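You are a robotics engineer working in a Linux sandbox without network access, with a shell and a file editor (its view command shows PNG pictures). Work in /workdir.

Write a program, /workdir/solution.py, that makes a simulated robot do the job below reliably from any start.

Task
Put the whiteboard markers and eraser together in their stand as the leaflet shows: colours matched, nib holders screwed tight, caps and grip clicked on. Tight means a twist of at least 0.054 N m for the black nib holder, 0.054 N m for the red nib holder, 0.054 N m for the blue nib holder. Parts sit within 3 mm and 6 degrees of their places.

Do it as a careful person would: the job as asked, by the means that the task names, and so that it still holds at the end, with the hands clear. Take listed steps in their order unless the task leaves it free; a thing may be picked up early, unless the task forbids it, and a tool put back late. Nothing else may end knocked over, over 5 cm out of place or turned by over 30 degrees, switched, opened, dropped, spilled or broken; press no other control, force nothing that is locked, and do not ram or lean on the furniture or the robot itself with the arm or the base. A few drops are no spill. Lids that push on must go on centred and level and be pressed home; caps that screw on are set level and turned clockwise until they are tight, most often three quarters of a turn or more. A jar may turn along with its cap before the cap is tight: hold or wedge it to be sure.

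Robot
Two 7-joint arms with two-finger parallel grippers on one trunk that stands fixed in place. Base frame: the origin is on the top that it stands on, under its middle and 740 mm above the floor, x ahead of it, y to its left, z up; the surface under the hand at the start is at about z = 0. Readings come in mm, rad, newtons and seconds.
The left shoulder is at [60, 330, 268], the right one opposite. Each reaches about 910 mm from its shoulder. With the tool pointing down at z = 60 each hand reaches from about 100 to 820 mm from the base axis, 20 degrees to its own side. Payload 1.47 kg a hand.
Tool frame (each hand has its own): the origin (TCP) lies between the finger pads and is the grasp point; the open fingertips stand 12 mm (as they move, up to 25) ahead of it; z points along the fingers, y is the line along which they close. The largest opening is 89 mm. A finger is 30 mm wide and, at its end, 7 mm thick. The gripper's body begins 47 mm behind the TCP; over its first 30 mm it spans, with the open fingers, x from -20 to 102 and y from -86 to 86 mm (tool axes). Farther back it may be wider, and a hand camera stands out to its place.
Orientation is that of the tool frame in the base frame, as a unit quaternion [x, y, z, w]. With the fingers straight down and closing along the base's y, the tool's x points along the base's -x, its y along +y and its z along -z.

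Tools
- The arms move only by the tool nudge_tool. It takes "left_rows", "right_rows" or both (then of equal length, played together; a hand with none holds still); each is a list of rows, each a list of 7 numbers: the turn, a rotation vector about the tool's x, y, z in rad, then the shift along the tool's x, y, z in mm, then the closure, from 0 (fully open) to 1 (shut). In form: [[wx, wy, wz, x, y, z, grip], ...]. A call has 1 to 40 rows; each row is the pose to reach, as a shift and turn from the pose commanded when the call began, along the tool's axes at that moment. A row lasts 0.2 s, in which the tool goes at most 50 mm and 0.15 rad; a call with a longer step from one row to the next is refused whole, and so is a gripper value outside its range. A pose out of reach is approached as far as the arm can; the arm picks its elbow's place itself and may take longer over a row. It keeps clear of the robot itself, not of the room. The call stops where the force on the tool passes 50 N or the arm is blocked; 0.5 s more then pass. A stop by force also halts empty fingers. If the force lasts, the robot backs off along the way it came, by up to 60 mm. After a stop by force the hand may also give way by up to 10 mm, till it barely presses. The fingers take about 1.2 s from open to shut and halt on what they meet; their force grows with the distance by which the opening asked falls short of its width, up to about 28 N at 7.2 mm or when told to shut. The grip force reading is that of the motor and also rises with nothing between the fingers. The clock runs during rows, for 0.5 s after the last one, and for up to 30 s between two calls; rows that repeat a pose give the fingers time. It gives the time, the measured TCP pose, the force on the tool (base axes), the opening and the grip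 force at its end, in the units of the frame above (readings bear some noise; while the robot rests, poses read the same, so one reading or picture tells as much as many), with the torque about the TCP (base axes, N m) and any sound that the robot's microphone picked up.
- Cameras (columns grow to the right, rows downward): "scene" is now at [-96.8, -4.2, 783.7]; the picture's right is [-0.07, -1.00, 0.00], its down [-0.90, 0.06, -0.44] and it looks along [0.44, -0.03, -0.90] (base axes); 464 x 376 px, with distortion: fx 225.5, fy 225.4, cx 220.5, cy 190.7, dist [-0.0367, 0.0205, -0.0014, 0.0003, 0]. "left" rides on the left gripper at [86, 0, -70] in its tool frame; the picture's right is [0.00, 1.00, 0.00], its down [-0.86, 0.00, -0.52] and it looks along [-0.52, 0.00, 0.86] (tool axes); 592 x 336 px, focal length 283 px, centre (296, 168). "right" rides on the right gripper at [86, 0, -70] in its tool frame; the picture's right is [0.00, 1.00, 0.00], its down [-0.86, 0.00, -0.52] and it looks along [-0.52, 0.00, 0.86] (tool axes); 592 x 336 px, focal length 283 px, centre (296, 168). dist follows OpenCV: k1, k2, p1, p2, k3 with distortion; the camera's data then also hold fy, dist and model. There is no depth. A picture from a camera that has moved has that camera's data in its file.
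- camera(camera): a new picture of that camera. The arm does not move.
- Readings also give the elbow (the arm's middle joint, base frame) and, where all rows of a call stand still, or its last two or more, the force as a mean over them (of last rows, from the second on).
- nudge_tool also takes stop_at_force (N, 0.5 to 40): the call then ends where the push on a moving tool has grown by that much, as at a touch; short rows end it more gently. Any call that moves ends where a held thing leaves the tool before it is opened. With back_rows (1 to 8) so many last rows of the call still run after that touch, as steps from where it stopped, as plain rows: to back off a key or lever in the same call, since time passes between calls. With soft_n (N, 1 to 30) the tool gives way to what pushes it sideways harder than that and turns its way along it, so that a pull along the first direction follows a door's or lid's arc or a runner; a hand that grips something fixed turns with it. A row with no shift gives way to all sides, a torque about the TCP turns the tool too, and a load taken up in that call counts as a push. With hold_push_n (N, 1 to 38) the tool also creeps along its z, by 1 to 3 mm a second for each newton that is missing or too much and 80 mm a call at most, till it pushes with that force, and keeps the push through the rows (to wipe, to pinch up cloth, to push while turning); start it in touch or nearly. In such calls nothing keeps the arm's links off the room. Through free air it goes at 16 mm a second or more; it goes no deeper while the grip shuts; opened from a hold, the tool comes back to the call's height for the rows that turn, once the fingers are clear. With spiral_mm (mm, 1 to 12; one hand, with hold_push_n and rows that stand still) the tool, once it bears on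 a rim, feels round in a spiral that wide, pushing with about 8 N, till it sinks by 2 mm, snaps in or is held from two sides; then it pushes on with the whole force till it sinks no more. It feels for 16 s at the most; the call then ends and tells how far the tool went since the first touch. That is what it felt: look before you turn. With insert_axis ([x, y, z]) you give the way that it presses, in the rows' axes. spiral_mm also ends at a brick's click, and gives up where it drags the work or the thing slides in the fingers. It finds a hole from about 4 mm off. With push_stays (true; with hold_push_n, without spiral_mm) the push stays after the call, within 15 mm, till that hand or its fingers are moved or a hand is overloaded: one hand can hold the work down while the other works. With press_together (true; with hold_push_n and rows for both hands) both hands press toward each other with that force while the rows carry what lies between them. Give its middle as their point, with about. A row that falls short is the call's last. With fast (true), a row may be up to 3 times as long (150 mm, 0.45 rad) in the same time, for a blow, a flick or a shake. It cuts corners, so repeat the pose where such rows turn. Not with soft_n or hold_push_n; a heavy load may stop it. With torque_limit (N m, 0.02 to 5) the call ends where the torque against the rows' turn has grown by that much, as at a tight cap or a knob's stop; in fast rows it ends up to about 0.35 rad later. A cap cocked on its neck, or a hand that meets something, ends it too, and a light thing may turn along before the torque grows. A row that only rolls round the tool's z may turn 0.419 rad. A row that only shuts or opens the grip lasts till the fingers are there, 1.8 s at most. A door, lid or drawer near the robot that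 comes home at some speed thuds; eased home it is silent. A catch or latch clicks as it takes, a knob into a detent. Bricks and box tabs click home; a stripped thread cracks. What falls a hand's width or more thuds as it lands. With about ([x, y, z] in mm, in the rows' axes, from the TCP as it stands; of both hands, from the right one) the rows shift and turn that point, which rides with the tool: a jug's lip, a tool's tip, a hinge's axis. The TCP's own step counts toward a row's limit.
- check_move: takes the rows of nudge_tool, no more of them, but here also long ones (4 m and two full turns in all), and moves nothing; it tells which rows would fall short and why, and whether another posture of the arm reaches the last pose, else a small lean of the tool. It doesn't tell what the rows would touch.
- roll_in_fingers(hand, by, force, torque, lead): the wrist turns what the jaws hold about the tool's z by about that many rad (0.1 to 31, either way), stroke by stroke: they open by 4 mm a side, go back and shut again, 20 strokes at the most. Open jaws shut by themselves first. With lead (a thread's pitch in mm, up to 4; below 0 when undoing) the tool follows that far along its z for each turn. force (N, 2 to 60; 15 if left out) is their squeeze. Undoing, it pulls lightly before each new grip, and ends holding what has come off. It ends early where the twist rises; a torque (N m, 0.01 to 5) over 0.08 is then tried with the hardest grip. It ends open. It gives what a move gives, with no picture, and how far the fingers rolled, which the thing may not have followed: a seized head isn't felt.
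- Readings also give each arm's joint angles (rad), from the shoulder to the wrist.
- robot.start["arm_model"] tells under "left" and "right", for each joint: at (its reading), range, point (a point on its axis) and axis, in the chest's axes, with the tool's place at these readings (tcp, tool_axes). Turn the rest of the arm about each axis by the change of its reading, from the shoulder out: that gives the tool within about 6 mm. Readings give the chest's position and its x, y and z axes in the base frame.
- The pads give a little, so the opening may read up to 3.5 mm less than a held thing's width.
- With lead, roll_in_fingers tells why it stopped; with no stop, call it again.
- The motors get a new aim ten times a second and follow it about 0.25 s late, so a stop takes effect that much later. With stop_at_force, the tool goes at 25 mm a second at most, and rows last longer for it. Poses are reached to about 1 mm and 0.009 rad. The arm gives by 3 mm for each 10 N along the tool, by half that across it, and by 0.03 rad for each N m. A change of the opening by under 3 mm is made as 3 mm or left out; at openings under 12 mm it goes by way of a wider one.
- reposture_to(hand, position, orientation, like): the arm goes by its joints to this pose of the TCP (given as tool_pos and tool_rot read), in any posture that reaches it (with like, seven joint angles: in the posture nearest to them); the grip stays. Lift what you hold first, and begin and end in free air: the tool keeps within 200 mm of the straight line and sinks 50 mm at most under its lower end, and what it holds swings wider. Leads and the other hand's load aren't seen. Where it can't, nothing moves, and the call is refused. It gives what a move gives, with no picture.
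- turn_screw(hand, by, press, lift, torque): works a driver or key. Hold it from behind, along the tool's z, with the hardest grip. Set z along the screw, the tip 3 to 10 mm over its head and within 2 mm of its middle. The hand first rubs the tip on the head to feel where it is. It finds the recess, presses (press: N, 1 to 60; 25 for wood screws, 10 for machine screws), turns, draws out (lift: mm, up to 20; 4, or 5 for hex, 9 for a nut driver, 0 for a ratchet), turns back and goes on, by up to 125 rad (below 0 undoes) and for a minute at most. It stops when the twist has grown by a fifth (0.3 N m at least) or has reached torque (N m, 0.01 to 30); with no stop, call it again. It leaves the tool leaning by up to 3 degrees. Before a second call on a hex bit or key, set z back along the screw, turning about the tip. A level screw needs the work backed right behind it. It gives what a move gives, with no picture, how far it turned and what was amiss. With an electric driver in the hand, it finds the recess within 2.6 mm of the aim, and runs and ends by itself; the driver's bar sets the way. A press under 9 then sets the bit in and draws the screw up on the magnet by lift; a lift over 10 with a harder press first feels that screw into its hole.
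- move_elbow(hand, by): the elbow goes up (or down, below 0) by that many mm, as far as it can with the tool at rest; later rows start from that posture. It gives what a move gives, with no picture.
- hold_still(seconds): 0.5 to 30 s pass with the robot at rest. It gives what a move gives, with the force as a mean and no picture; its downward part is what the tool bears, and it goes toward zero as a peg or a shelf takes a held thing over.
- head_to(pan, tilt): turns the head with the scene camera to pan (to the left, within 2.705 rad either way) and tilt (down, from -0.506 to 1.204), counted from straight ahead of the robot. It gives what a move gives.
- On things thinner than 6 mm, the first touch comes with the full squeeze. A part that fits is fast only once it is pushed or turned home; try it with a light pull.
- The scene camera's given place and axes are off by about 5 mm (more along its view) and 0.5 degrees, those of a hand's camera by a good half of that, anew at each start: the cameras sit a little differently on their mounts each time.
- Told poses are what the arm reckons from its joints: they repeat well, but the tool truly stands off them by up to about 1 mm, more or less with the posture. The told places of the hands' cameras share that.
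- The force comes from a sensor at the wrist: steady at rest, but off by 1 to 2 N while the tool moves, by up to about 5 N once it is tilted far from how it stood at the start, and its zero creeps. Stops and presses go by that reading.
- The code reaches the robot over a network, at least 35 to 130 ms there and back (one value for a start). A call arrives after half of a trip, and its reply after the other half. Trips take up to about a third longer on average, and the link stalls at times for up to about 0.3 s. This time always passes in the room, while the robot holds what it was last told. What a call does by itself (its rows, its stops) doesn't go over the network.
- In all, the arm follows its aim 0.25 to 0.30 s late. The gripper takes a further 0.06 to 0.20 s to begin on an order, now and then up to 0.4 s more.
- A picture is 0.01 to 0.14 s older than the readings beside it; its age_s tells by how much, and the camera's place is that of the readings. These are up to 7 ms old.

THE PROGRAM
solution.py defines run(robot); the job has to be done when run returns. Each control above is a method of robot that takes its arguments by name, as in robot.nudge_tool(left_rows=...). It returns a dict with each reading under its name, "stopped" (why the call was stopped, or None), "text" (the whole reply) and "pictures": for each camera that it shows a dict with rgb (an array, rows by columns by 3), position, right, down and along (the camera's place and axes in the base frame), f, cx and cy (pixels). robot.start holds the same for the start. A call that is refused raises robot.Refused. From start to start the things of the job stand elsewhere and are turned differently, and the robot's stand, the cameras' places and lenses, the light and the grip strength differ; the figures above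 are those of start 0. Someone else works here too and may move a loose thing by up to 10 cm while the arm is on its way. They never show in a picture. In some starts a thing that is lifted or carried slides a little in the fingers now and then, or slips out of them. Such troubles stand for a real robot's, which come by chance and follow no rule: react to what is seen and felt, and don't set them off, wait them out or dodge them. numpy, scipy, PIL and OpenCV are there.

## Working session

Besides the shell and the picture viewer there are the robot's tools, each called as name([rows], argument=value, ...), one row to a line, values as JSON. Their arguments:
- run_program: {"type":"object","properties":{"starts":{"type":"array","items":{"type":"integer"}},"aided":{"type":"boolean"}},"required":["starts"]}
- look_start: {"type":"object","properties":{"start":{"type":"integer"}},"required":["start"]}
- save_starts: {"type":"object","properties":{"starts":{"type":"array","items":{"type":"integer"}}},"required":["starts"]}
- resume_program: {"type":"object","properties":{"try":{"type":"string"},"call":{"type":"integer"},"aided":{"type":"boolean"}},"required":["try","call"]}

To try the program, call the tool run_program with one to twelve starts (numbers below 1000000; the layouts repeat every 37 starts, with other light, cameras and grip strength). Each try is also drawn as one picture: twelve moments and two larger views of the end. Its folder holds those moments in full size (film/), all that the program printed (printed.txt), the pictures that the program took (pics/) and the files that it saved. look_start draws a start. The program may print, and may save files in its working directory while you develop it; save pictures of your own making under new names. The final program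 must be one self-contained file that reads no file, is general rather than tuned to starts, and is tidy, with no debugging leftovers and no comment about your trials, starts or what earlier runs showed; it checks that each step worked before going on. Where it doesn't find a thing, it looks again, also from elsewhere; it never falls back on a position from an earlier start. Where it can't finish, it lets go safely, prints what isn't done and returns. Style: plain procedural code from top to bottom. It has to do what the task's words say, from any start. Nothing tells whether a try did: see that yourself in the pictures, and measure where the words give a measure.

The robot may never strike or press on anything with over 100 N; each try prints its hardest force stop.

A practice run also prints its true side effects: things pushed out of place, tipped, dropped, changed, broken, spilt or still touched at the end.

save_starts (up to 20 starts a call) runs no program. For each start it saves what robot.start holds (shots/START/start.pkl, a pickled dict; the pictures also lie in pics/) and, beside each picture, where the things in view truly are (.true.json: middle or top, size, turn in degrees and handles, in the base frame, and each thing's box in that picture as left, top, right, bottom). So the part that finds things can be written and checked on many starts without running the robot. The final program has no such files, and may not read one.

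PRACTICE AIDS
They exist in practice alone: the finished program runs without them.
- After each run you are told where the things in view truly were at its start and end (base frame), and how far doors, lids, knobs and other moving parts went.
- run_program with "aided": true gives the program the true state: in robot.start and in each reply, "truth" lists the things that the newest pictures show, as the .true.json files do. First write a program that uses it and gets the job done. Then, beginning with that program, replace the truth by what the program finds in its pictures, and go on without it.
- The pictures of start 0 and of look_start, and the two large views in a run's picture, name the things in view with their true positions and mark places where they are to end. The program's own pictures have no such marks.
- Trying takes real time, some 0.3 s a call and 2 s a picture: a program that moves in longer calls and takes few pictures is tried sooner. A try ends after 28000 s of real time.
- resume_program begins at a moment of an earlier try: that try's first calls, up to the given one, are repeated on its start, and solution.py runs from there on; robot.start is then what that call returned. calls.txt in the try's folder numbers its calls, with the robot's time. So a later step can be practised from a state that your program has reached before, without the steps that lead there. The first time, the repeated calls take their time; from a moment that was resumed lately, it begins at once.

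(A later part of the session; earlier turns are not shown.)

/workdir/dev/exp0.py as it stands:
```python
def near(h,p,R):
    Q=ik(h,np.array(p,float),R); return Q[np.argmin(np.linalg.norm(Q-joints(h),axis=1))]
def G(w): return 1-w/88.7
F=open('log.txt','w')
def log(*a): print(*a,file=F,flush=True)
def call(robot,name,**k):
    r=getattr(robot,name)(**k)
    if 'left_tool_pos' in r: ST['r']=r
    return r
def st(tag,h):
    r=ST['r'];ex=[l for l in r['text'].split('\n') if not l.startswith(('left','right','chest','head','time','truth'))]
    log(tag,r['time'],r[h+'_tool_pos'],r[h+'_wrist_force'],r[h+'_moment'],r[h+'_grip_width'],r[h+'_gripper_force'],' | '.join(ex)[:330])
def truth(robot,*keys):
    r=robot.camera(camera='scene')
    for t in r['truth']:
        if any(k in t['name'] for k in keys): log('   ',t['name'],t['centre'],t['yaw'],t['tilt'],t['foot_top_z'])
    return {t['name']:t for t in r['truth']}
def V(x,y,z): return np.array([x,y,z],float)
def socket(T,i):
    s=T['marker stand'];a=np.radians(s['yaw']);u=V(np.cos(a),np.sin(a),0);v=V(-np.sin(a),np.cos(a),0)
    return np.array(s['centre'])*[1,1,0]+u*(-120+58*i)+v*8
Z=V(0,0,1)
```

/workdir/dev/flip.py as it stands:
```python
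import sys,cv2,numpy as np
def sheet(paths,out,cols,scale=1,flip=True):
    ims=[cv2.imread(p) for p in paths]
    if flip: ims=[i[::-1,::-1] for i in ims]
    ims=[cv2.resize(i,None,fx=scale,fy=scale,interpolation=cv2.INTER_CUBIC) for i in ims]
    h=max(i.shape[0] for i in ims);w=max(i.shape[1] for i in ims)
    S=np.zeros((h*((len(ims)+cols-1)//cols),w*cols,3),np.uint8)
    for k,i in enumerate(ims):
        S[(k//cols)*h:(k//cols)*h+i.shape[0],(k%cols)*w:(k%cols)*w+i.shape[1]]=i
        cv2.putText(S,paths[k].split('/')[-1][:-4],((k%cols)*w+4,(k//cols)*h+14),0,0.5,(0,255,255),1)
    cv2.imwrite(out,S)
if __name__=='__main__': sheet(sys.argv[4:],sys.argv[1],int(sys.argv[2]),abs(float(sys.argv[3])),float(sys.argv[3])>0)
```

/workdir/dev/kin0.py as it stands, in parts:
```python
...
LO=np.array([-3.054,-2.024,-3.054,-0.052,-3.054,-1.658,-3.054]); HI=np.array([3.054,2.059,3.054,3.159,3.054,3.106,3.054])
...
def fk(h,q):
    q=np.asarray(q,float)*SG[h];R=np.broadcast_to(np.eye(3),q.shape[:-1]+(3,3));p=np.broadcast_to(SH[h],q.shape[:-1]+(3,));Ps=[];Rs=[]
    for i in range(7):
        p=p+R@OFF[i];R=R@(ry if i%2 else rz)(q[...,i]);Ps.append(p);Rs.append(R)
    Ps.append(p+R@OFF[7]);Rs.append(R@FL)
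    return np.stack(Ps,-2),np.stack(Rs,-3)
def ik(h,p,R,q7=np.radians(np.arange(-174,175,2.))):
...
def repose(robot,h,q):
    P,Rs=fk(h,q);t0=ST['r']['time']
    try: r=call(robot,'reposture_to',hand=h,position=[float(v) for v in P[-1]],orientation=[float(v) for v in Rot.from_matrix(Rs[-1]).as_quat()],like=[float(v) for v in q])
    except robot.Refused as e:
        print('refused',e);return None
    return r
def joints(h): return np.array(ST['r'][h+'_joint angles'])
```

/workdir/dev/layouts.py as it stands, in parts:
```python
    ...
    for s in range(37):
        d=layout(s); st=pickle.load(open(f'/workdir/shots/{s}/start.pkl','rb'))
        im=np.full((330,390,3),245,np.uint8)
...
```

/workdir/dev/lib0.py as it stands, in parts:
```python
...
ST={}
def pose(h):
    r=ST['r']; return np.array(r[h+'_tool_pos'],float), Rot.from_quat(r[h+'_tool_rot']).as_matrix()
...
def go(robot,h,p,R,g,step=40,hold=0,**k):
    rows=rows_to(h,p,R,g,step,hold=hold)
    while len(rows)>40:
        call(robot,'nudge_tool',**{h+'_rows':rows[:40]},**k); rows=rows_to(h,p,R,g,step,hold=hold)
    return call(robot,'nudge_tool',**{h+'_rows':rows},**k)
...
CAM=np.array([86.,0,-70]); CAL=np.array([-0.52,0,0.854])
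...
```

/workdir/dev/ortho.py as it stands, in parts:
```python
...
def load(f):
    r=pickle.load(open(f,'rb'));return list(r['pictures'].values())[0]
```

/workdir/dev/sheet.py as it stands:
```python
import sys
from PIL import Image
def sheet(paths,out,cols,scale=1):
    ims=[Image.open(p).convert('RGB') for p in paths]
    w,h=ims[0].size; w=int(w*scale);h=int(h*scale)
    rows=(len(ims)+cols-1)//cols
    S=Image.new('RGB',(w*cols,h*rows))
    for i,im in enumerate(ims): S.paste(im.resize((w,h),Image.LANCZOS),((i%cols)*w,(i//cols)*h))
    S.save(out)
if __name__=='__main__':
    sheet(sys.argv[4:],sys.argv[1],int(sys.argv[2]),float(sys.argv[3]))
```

```bash
cd /workdir; python3 dev/layouts.py > /tmp/lay.txt; cut -c1-260 /tmp/lay.txt
```

```text
0 16 [396.8, 295.5, 295.3] [383.8, -77.1, 334.6] [-96.8  -4.2 783.7] 225.5 282.6 282.6 [-0.065, 1.119] None None None
1 16 [459.5, -53.7, 229.1] [68.3, -730.3, 314.6] [-109.2  -24.4  778.2] 208.8 282.6 282.6 [-0.449, 1.21] None None None
2 16 [341.4, 192.0, 339.9] [372.6, -120.2, 332.7] [-98.9   3.7 782. ] 209.7 282.6 282.6 [0.061, 1.147] [604.0, -14.0, 133.0] [420.0, 193.0, 265.0] -86.0
3 16 [68.4, 730.0, 250.6] [456.6, 79.7, 296.0] [-104.6   15.3  779.1] 223.8 282.6 282.6 [0.271, 1.197] [589.0, 151.0, 133.0] [420.0, 193.0, 265.0] -90.0
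4 16 [391.4, 246.3, 323.6] [383.5, -81.0, 347.5] [-97.2   4.7 780.5] 227.5 282.6 282.6 [0.075, 1.136] None None None
5 16 [377.0, 106.5, 319.9] [421.4, -191.2, 258.1] [-97.2  -5.2 783.5] 224.9 282.6 282.6 [-0.082, 1.124] None None None
6 15 [398.1, 502.2, 312.1] [462.1, 26.0, 254.7] [-98.8   8.1 782.4] 254.3 282.6 282.6 [0.131, 1.141] [569.0, 166.0, 133.0] [420.0, 193.0, 265.0] -97.0
7 16 [68.4, 730.2, 347.4] [461.3, 39.5, 261.4] [-93.3  13.9 788.2] 184.9 282.6 282.6 [0.206, 1.052] [620.0, 47.0, 133.0] [420.0, 193.0, 265.0] -82.0
8 16 [414.2, 206.4, 330.4] [665.0, -329.9, 215.9] [-100.8    9.5  780.9] 183.8 282.6 282.6 [0.161, 1.166] [582.0, 139.0, 133.0] [420.0, 193.0, 265.0] -89.0
9 16 [403.5, 350.0, 282.0] [522.2, -10.2, 271.4] [-98.5   5.9 782.5] 225.5 282.6 282.6 [0.096, 1.14] [610.0, 150.0, 133.0] [420.0, 193.0, 265.0] -102.0
10 16 [427.4, 178.3, 252.0] [364.5, -143.3, 319.4] [-95.7 -11.7 785.5] 192.5 282.6 282.6 [-0.18, 1.093] [594.0, 91.0, 133.0] [420.0, 193.0, 265.0] -90.0
11 16 [372.5, 432.6, 331.0] [462.3, 28.6, 289.9] [-101.3    4.8  780.1] 244.6 282.6 282.6 [0.084, 1.178] [608.0, 204.0, 133.0] [420.0, 193.0, 265.0] -81.0
12 16 [68.9, 730.9, 274.5] [385.8, 67.8, 342.1] [-105.1   28.7  782.6] 258.0 282.6 282.6 [0.482, 1.138] None None None
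13 16 [459.7, -53.5, 273.8] [186.5, -709.6, 260.0] [-120.3  -48.8  783.3] 230.4 282.6 282.6 [-0.888, 1.126] [529.0, -79.0, 133.0] [420.0, 193.0, 265.0] -85.0
14 16 [373.0, 272.9, 354.7] [374.2, -116.5, 341.6] [-103.3    7.7  778.9] 218.8 282.6 282.6 [0.136, 1.201] None None None
15 16 [122.5, 725.3, 267.0] [390.1, -36.1, 320.8] [-100.5   16.1  782.4] 216.1 282.6 282.6 [0.265, 1.141] [600.0, 227.0, 133.0] [420.0, 193.0, 265.0] -99.0
16 16 [386.0, 65.7, 356.5] [337.8, -198.0, 349.3] [-101.4  -17.7  782. ] 188.1 282.6 282.6 [-0.293, 1.147] [599.0, 55.0, 133.0] [420.0, 193.0, 265.0] -88.0
17 16 [430.9, 168.4, 280.4] [430.2, -171.3, 280.9] [-95.6  -3.5 784.7] 184.0 282.6 282.6 [-0.052, 1.103] [630.0, 89.0, 133.0] [420.0, 193.0, 265.0] -79.0
18 16 [359.6, 395.0, 319.1] [462.9, 8.0, 333.3] [-94.8  13.1 786.6] 226.4 282.6 282.6 [0.197, 1.075] None None None
19 15 [389.9, -36.2, 281.6] [445.0, -494.0, 356.5] [-99.4 -24.  785.4] 220.7 282.6 282.6 [-0.377, 1.094] [587.0, -20.0, 133.0] [420.0, 193.0, 265.0] -94.0
20 16 [410.9, 213.5, 326.1] [383.7, -77.1, 332.2] [-94.   12.1 787.3] 213.8 282.6 282.6 [0.182, 1.066] [609.0, 45.0, 133.0] [420.0, 193.0, 265.0] -92.0
21 16 [413.7, 490.2, 313.5] [461.1, 33.1, 261.4] [-96.8   9.1 784.2] 235.8 282.6 282.6 [0.145, 1.112] [599.0, 198.0, 133.0] [420.0, 193.0, 265.0] -94.0
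22 16 [419.9, 418.3, 323.7] [390.6, -30.2, 336.2] [-96.1   1.6 784.3] 252.8 282.6 282.6 [0.026, 1.112] None None None
23 16 [458.9, -59.1, 228.3] [74.7, -730.3, 343.8] [-94.5 -24.2 790. ] 244.7 282.6 282.6 [-0.354, 1.026] [610.0, -177.0, 133.0] [420.0, 193.0, 265.0] -94.0
24 16 [383.2, 79.9, 303.0] [372.3, -273.7, 308.4] [-95.2 -19.  787.6] 256.4 282.6 282.6 [-0.284, 1.059] [621.0, -117.0, 133.0] [420.0, 193.0, 265.0] -99.0
25 16 [68.0, 730.1, 277.5] [390.3, 32.3, 354.6] [-104.2   31.7  784.5] 245.4 282.6 282.6 [0.517, 1.107] None None None
26 16 [509.0, -9.5, 296.0] [105.9, -727.9, 306.5] [-98.6 -21.5 785.2] 182.2 282.6 282.6 [-0.335, 1.096] [631.0, -294.0, 133.0] [420.0, 193.0, 265.0] -78.0
27 16 [341.6, 312.6, 356.9] [387.4, -59.5, 331.2] [-94.6   7.7 786. ] 195.0 282.6 282.6 [0.117, 1.084] None None None
28 16 [414.1, 206.3, 278.9] [369.1, -130.8, 301.3] [-89.7  -5.5 790.6] 229.1 282.6 282.6 [-0.077, 1.016] [601.0, 97.0, 133.0] [420.0, 193.0, 265.0] -88.0
29 16 [446.3, 453.9, 307.8] [462.6, -21.7, 318.9] [-87.9   5.5 792.6] 202.0 282.6 282.6 [0.077, 0.99] [620.0, -269.0, 133.0] [420.0, 193.0, 265.0] -176.0
30 16 [67.8, 730.1, 311.0] [454.6, 88.5, 261.8] [-107.2    5.1  776.1] 206.0 282.6 282.6 [0.096, 1.251] [431.0, 179.0, 133.0] [420.0, 193.0, 265.0] -89.0
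31 16 [443.5, 228.2, 257.1] [349.2, -177.3, 337.2] [-96.1  -8.5 784.7] 182.2 282.6 282.6 [-0.133, 1.105] [628.0, 28.0, 133.0] [420.0, 193.0, 265.0] -95.0
32 16 [412.3, 303.5, 280.8] [388.0, -55.3, 355.2] [-98.9  -3.9 782. ] 207.3 282.6 282.6 [-0.063, 1.147] None None None
33 16 [415.1, 339.8, 254.4] [462.0, -25.0, 330.7] [-99.6  -0.8 781.4] 201.6 282.6 282.6 [-0.014, 1.159] [587.0, -53.0, 133.0] [420.0, 193.0, 265.0] -79.0
34 16 [387.0, -56.7, 323.8] [68.2, -730.6, 359.2] [-95.9 -21.  787.5] 185.4 282.6 282.6 [-0.318, 1.063] [599.0, -215.0, 133.0] [420.0, 193.0, 265.0] -90.0
35 16 [341.3, 192.8, 340.7] [377.4, -104.9, 345.6] [-95.7   4.5 784.7] 202.9 282.6 282.6 [0.07, 1.105] None None None
36 15 [487.4, 442.3, 321.7] [390.2, -34.0, 325.3] [-99.5   7.7 781.8] 220.5 282.6 282.6 [0.127, 1.15] [550.0, 272.0, 133.0] [420.0, 193.0, 265.0] -88.0
```

View /workdir/view/a.png

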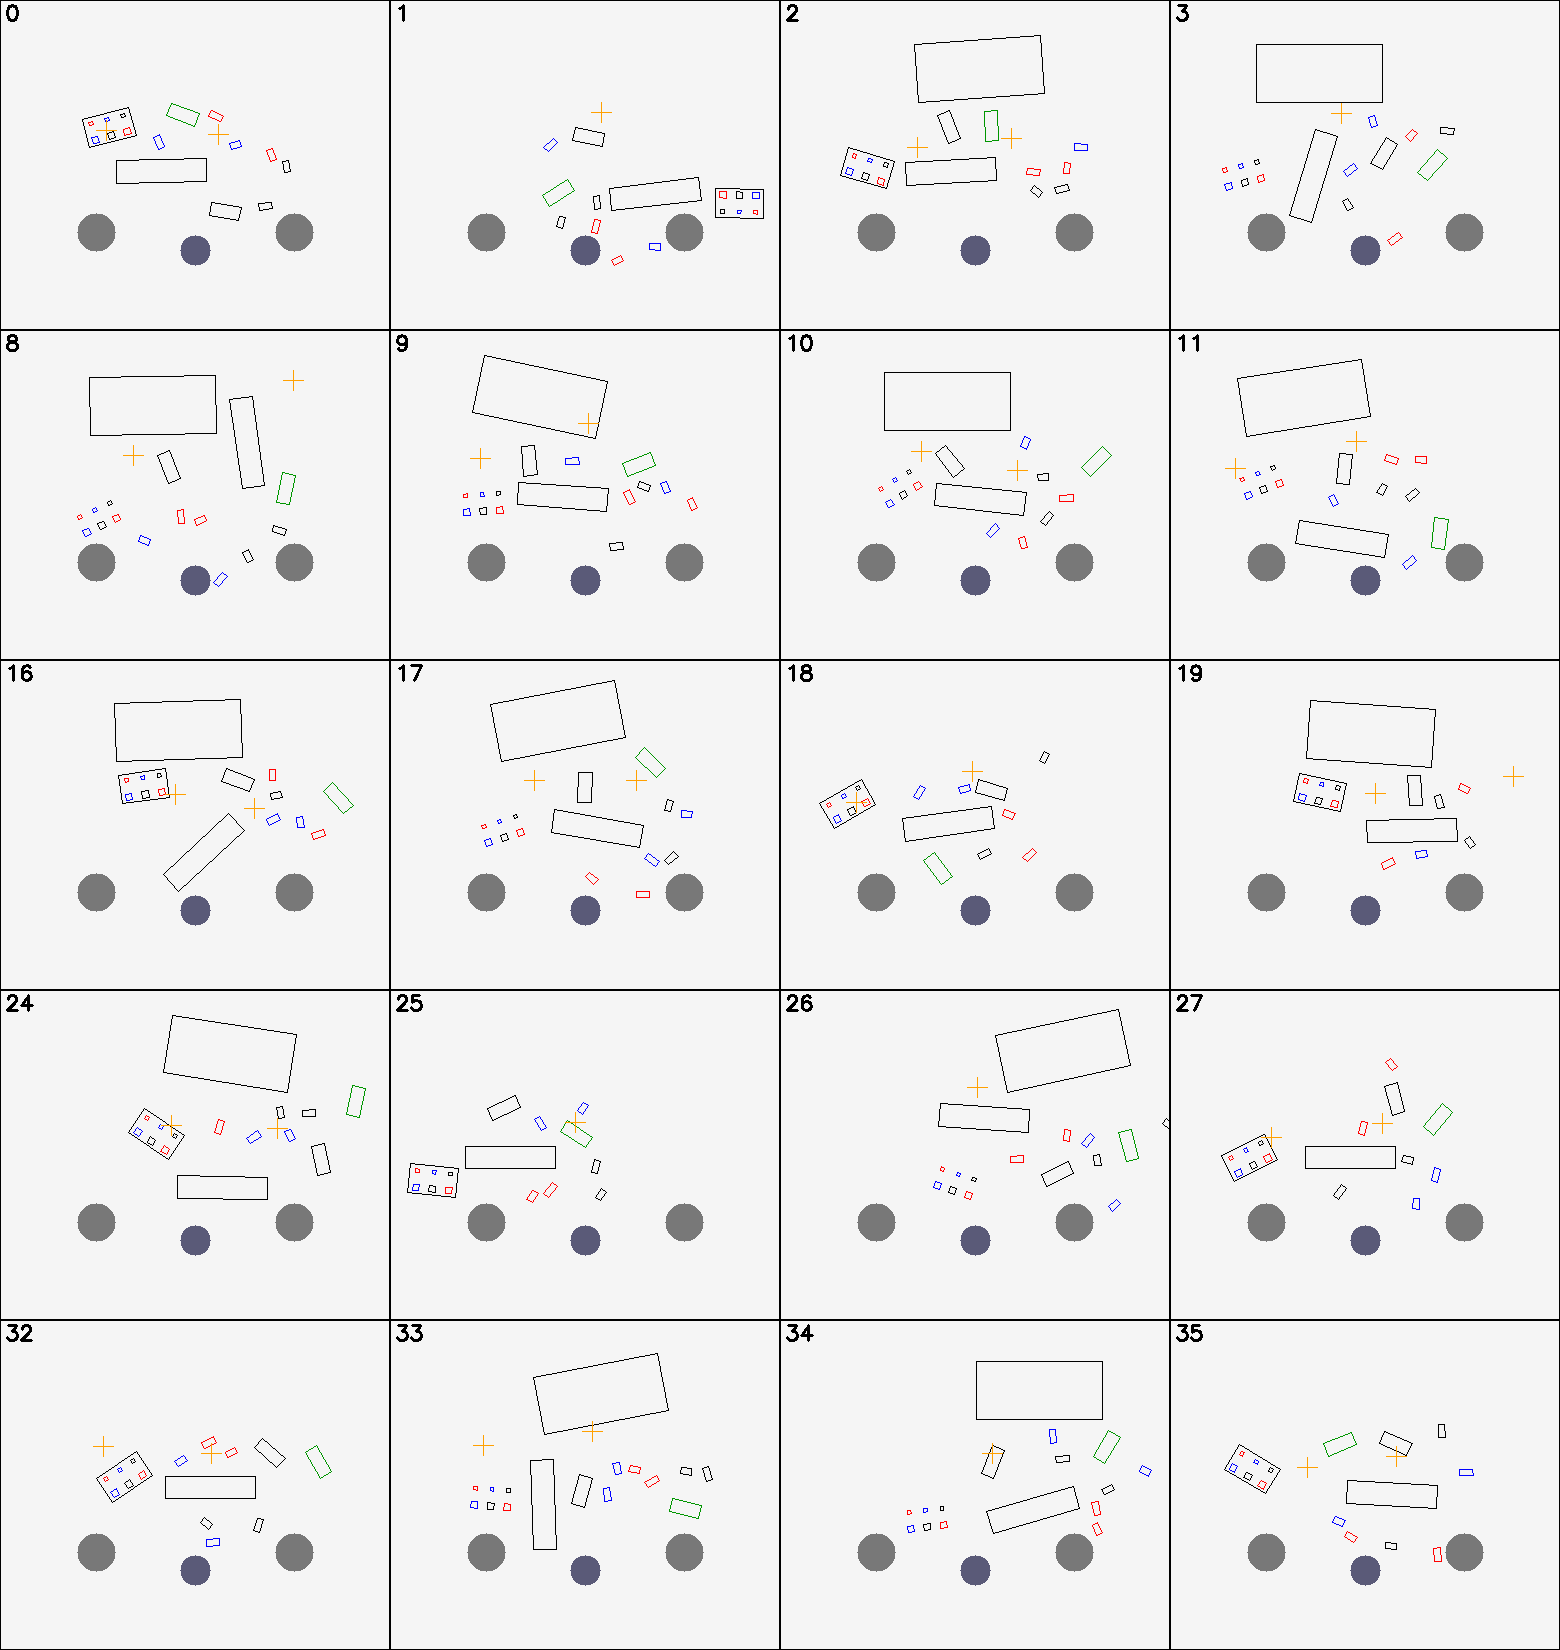

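View /workdir/view/b.png

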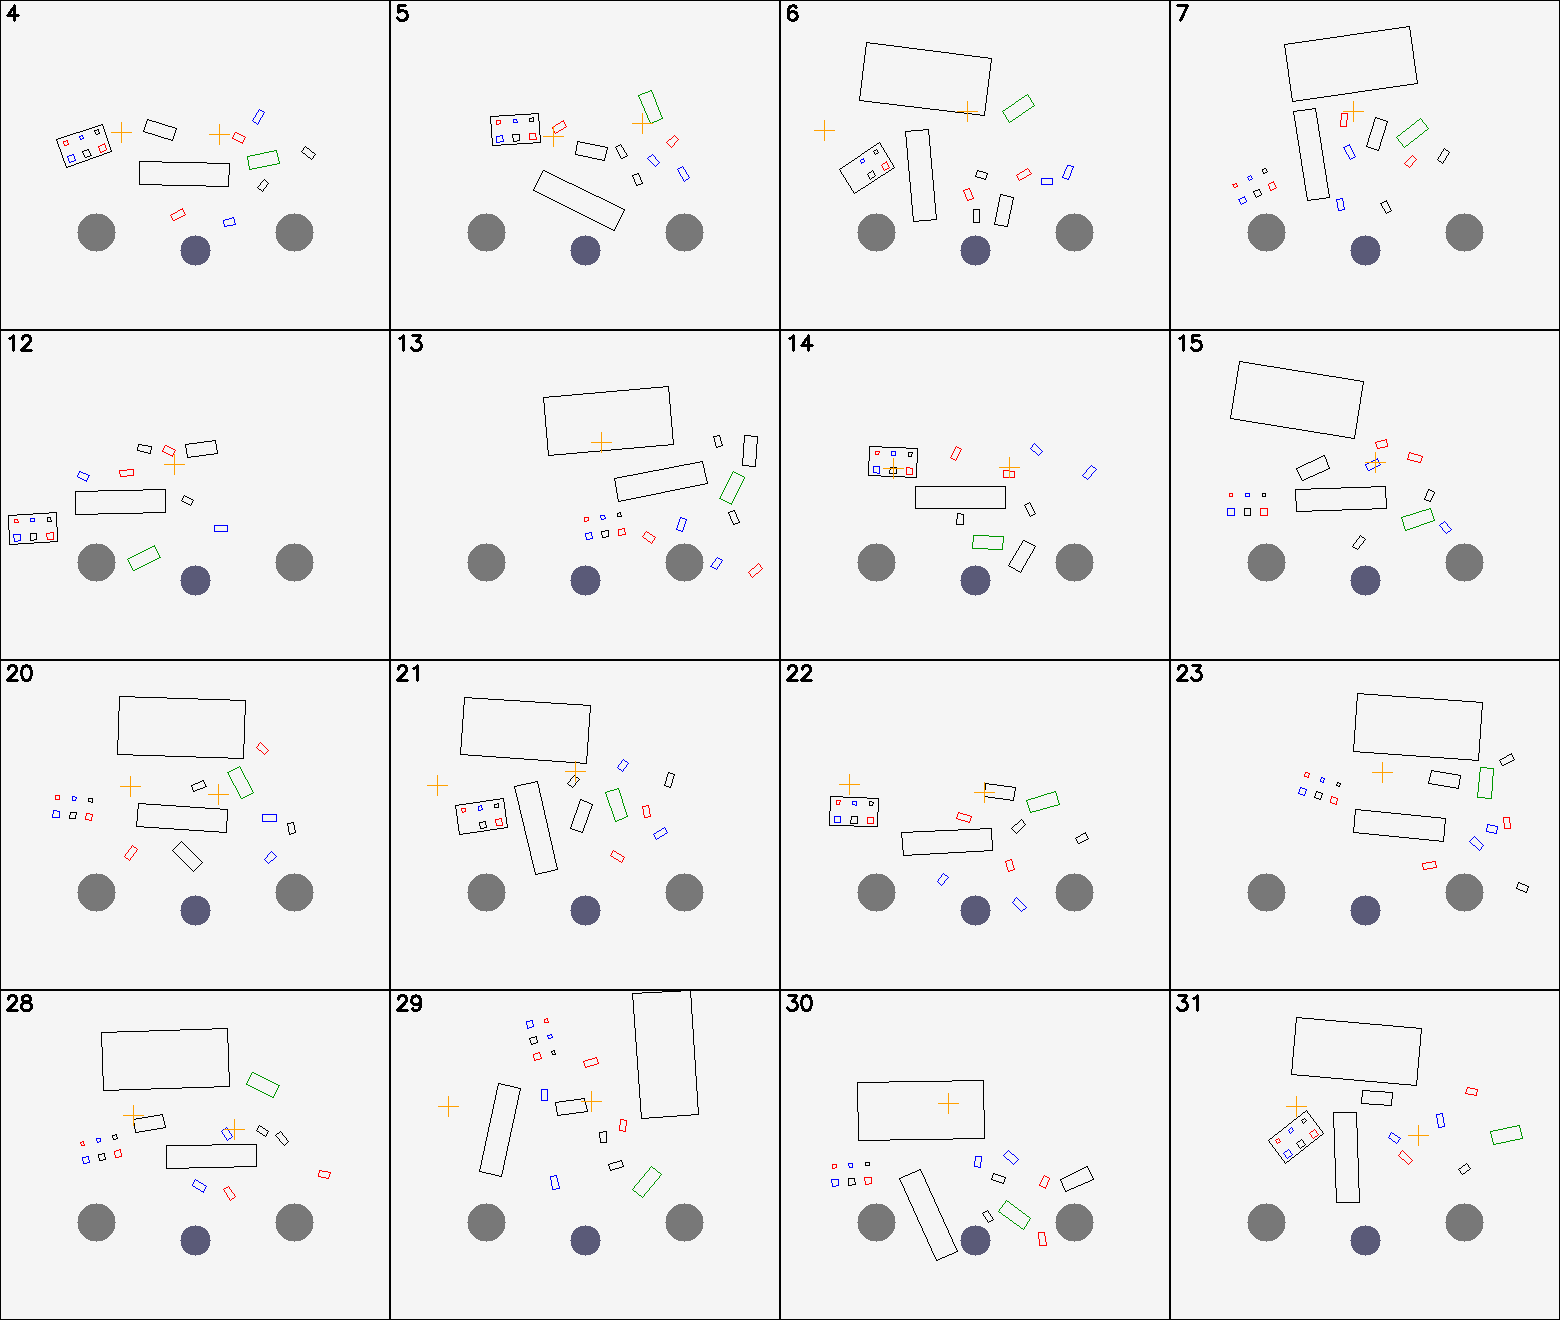

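```bash
cd /workdir; R=runs/004_start2; python3 dev/flip.py view/c.png 3 1 $R/stand_all.png $R/stand_top.png $R/tray_top.png $R/rack_top.png $R/rack_31.png $R/felt.png $R/grip.png $R/nib_top.png $R/red_marker_cap_-6.png $R/red_marker_cap_84.png $R/black_marker_cap_47.png $R/black_nib_holder_104.png; python3 dev/sheet.py view/d.png 4 1 $(for i in 1 5 8 12 13 19 23 25 29 30 34 36; do echo shots/$i/pics/000_scene.png; done)
```

```text
(no output)
```

View /workdir/view/c.png

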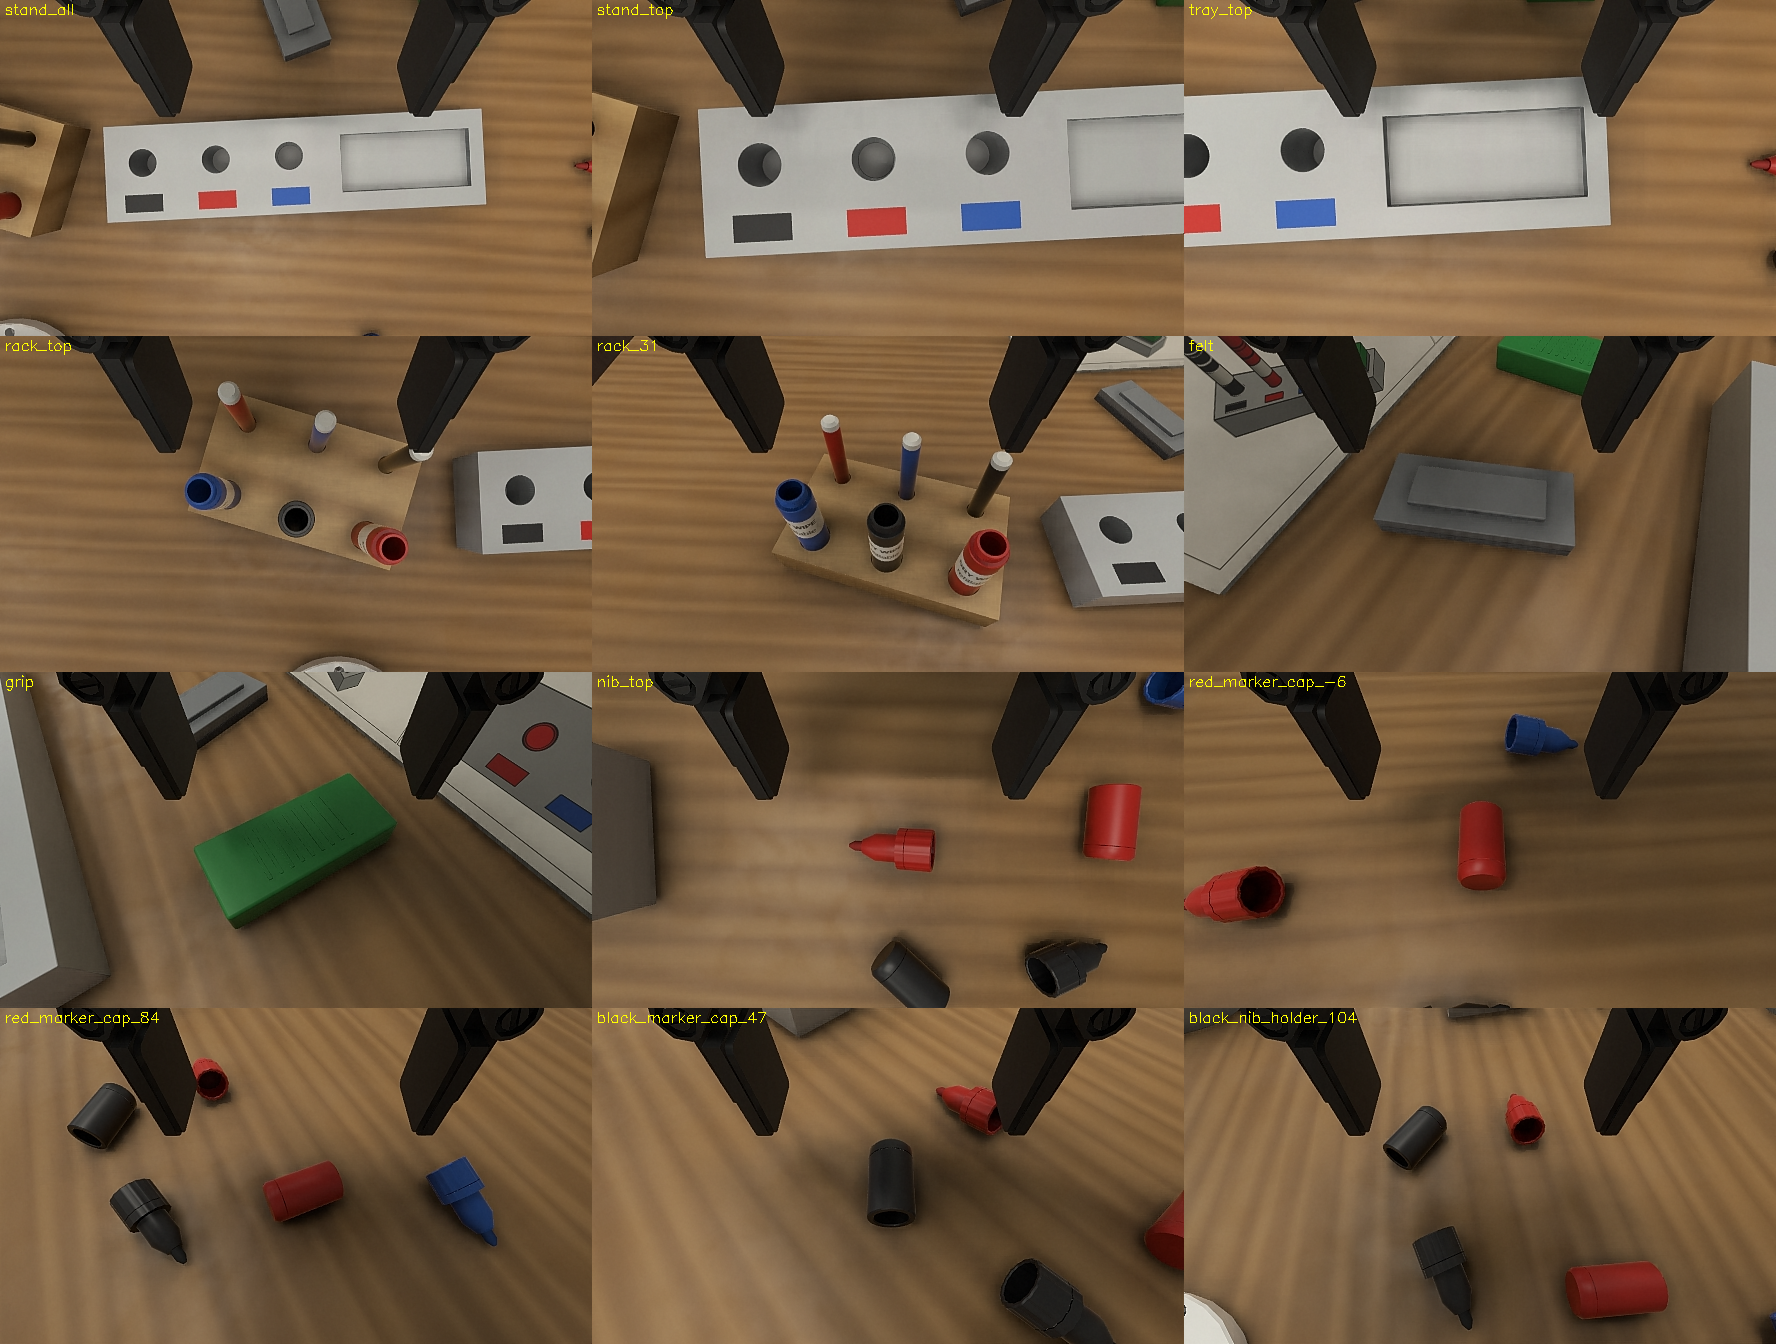

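View /workdir/view/d.png

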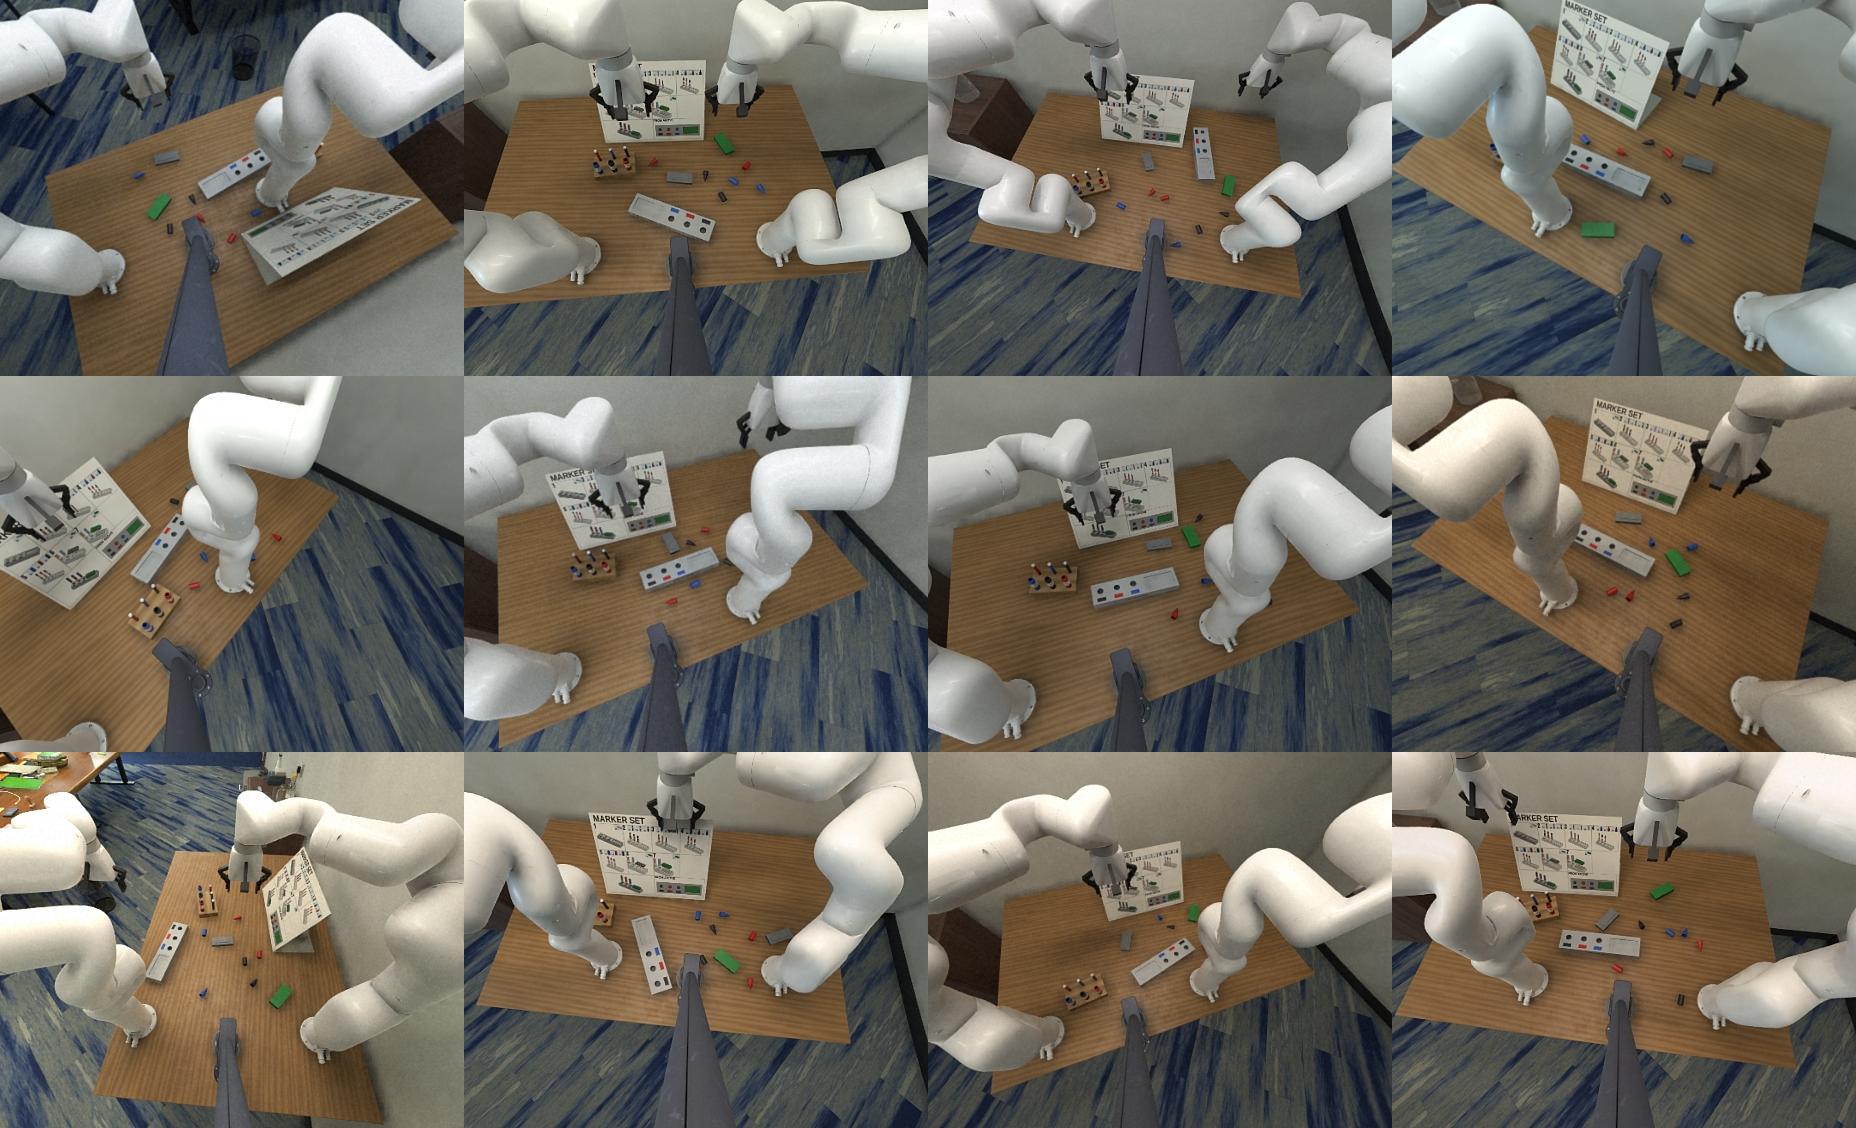

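```bash
cd /workdir; mkdir -p src; cat > dev/ov.py <<'EOF'
import numpy as np,cv2,pickle,sys
exec(open('/workdir/dev/kin0.py').read())
def proj(P,X):
    d=np.asarray(X,float)-P['position'];z=d@P['along'];x=d@P['right']/z;y=d@P['down']/z
    if 'dist' in P:
        k1,k2,p1,p2,k3=P['dist'];r=x*x+y*y;s=1+k1*r+k2*r*r
        x,y=x*s+2*p1*x*y+p2*(r+2*x*x),y*s+p1*(r+2*y*y)+2*p2*x*y
    return np.stack([P['cx']+P['f']*x,P['cy']+P.get('fy',P['f'])*y],-1),z
# carve link shapes
import glob
pics=[]
for s in range(37):
    st=pickle.load(open(f'/workdir/shots/{s}/start.pkl','rb'))
    for c,P in st['pictures'].items():
        im=cv2.GaussianBlur(P['rgb'],(3,3),0).astype(float)
        hsv=cv2.cvtColor(im.astype(np.uint8),cv2.COLOR_RGB2HSV)
        bg=(hsv[...,1]>95)
        bg=cv2.erode(bg.astype(np.uint8),np.ones((3,3)))
        pics.append((st,P,bg))
out=[]
for h in('left','right'):
  row=[]
  for k in range(6):
    lo=[(-100,-120,-270),(-100,-120,-80),(-100,-120,-150),(-150,-120,-80),(-100,-120,-200),(-150,-120,-80)][k]
    g=np.stack(np.meshgrid(*[np.arange(l,l+n,6.) for l,n in zip(lo,(240,240,336))],indexing='ij'),-1);X=g.reshape(-1,3)
    cnt=np.zeros(len(X))
    for st,P,bg in pics:
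        Ps,Rs=fk(h,st[h+'_joint angles']);uv,z=proj(P,Ps[k]+X@Rs[k].T);u=uv.astype(int)
        ok=(z>20)&(u[:,0]>=0)&(u[:,1]>=0)&(u[:,0]<bg.shape[1])&(u[:,1]<bg.shape[0])
        cnt[ok]+=bg[u[ok,1],u[ok,0]]
    V=(cnt<1).reshape(g.shape[:3])
    ims=[]
    for ax in(0,1):
        a=V.sum(ax).T[::-1];a=np.clip(a*10+(a>0)*40,0,255).astype(np.uint8);a=cv2.resize(a,None,fx=4,fy=4,interpolation=0);a=cv2.cvtColor(a,cv2.COLOR_GRAY2BGR)
        x=int(-lo[1-ax]/6*4+2);y=a.shape[0]-int(-lo[2]/6*4+2);cv2.line(a,(x,0),(x,999),(0,0,255));cv2.line(a,(0,y),(999,y),(0,0,255));cv2.putText(a,f'{h[0]}{k}'+'yx'[ax],(2,14),0,.5,(0,255,255));ims.append(a)
    row.append(np.vstack(ims))
  out.append(np.hstack(row))
cv2.imwrite('/workdir/view/a.png',np.vstack(out))
EOF
python3 dev/ov.py; python3 dev/flip.py view/b.png 3 1 runs/005_start2/mast1.png runs/005_start2/mast2.png runs/005_start2/mast3.png runs/005_start2/g_side.png runs/005_start2/g_front21.png runs/005_start2/g_front89.png; ls runs/014_start2/film; cat runs/014_start2/calls.txt | tail -5
```

```text
00_282s.png
01_297s.png
02_297s.png
03_297s.png
04_315s.png
05_315s.png
06_321s.png
07_321s.png
08_323s.png
09_339s.png
10_339s.png
11_341s.png
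242 338.6 s nudge_tool
243 338.7 s camera
244 338.7 s camera
245 340.7 s nudge_tool
246 340.8 s camera/workdir/dev/ov.py:28: RuntimeWarning: invalid value encountered in cast
  Ps,Rs=fk(h,st[h+'_joint angles']);uv,z=proj(P,Ps[k]+X@Rs[k].T);u=uv.astype(int)
```

View /workdir/view/a.png

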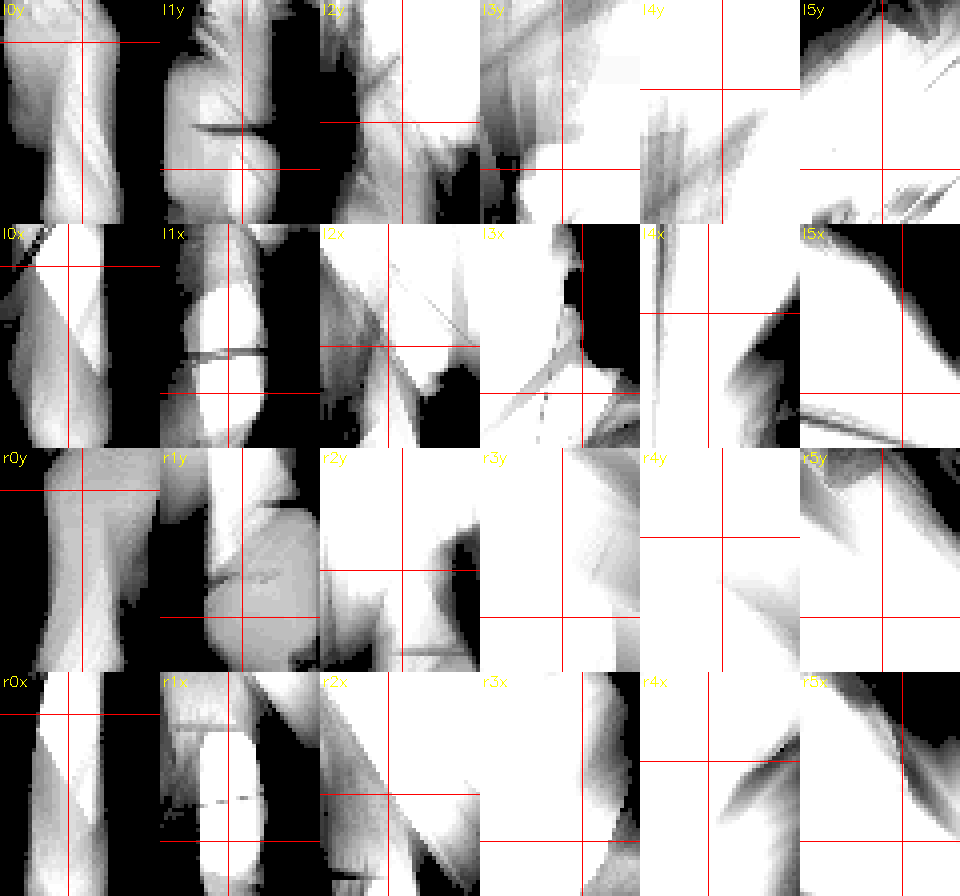

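View /workdir/view/b.png

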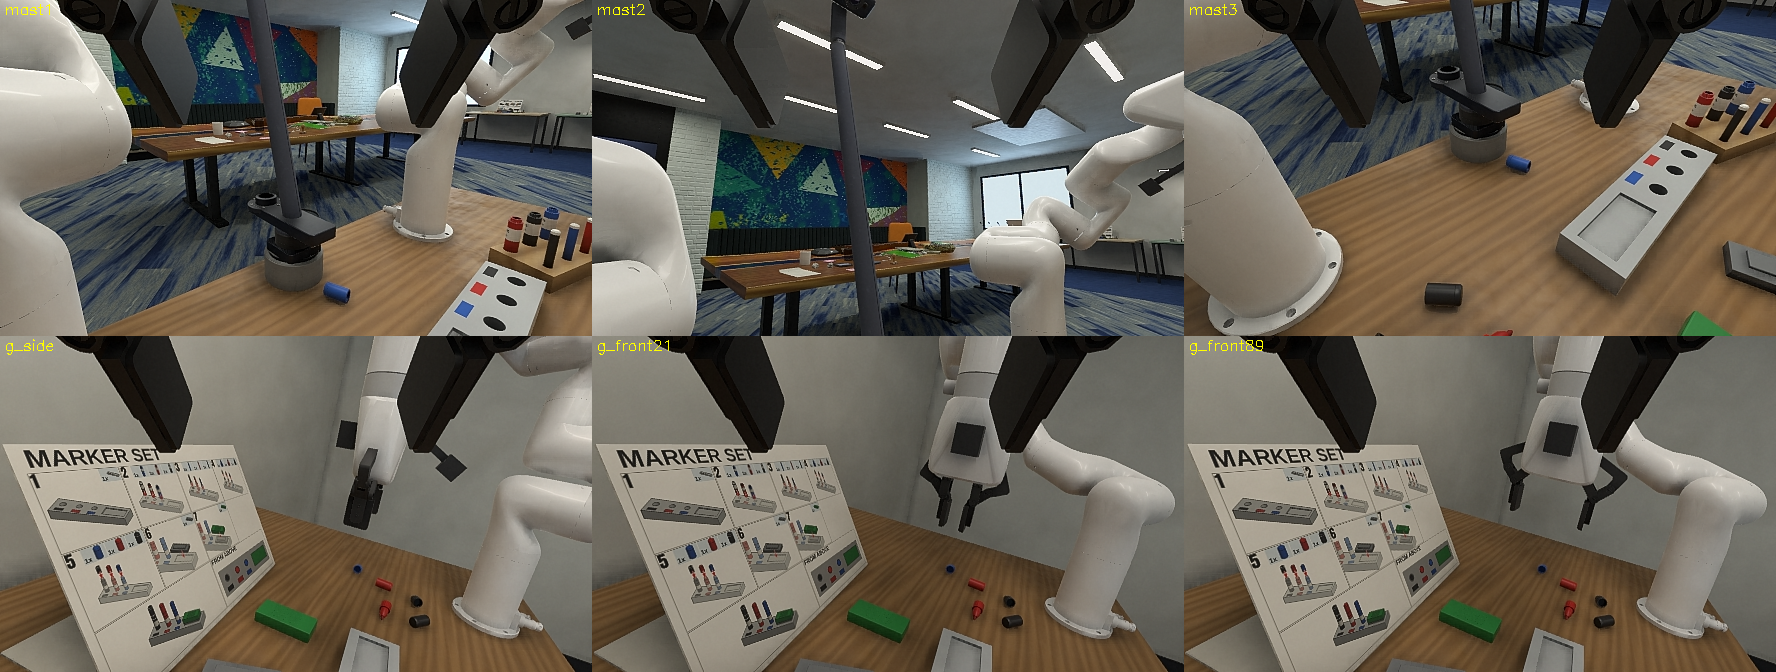

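```bash
cd /workdir; cat dev/lib0.py dev/kin0.py dev/exp0.py > solution.py; cat >> solution.py <<'EOF'
def aim(c,t,up=Z):
    a=(t-c)/np.linalg.norm(t-c);y=np.cross(up,a);y/=np.linalg.norm(y);d=np.cross(a,y)
    Cm=np.array([[0,1,0],[-.856,0,-.517],[-.517,0,.856]]).T
    R=np.stack([y,d,a],1)@Cm.T
    return c-R@CAM,R
def best(h,p,R):
    Q=ik(h,p,R);P=fk(h,Q)[0]
    return Q[np.argmin(-P[:,3,2]/200+(((Q-(LO+HI)/2)/(HI-LO)*2)**4).sum(1))]
def shot(robot,c,name):
    r=robot.camera(camera=c);pickle.dump(dict(ST['r'],pictures=r['pictures']),open(name+'.pkl','wb'))
def run(robot):
    call(robot,'hold_still',seconds=0.5)
    for h in('left','right'):
        p,R=pose(h);go(robot,h,p+Z*100,R,0)
    p,R=aim(V(250,330,520),V(60,-330,440));log(repose(robot,'left',best('left',p,R))['text'])
    for k,q in enumerate([[0,-.2,0,1.5,0,1.5,0],[1.57,-.9,0,1.2,0,1.0,0],[-1.57,0,0,1.0,0,1.0,0],[0,-.2,1.0,1.4,1.2,1.5,0]]):
        r=repose(robot,'right',np.array(q));log(q,r and r['right_joint angles'],r and r['time']);shot(robot,'left','arm%d'%k);shot(robot,'scene','sc%d'%k)
    repose(robot,'right',np.array([-1.57,0,0,1.0,0,1.0,0]))
    p,R=aim(V(0,520,480),V(-40,0,360));repose(robot,'left',best('left',p,R));shot(robot,'left','mast0')
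    p,R=aim(V(120,220,200),V(0,0,90));repose(robot,'left',best('left',p,R));shot(robot,'left','mast1')
    p,R=aim(V(250,0,330),V(0,0,90));repose(robot,'left',best('left',p,R));shot(robot,'left','mast2')
    for k,(a,b) in enumerate([(0,1.2),(1.,1.0),(-1.,1.0),(0,.7)]):
        call(robot,'head_to',pan=a,tilt=b);log(ST['r'].keys(),ST['r']['time']);shot(robot,'scene','head%d'%k)
EOF
```

```text
(no output)
```

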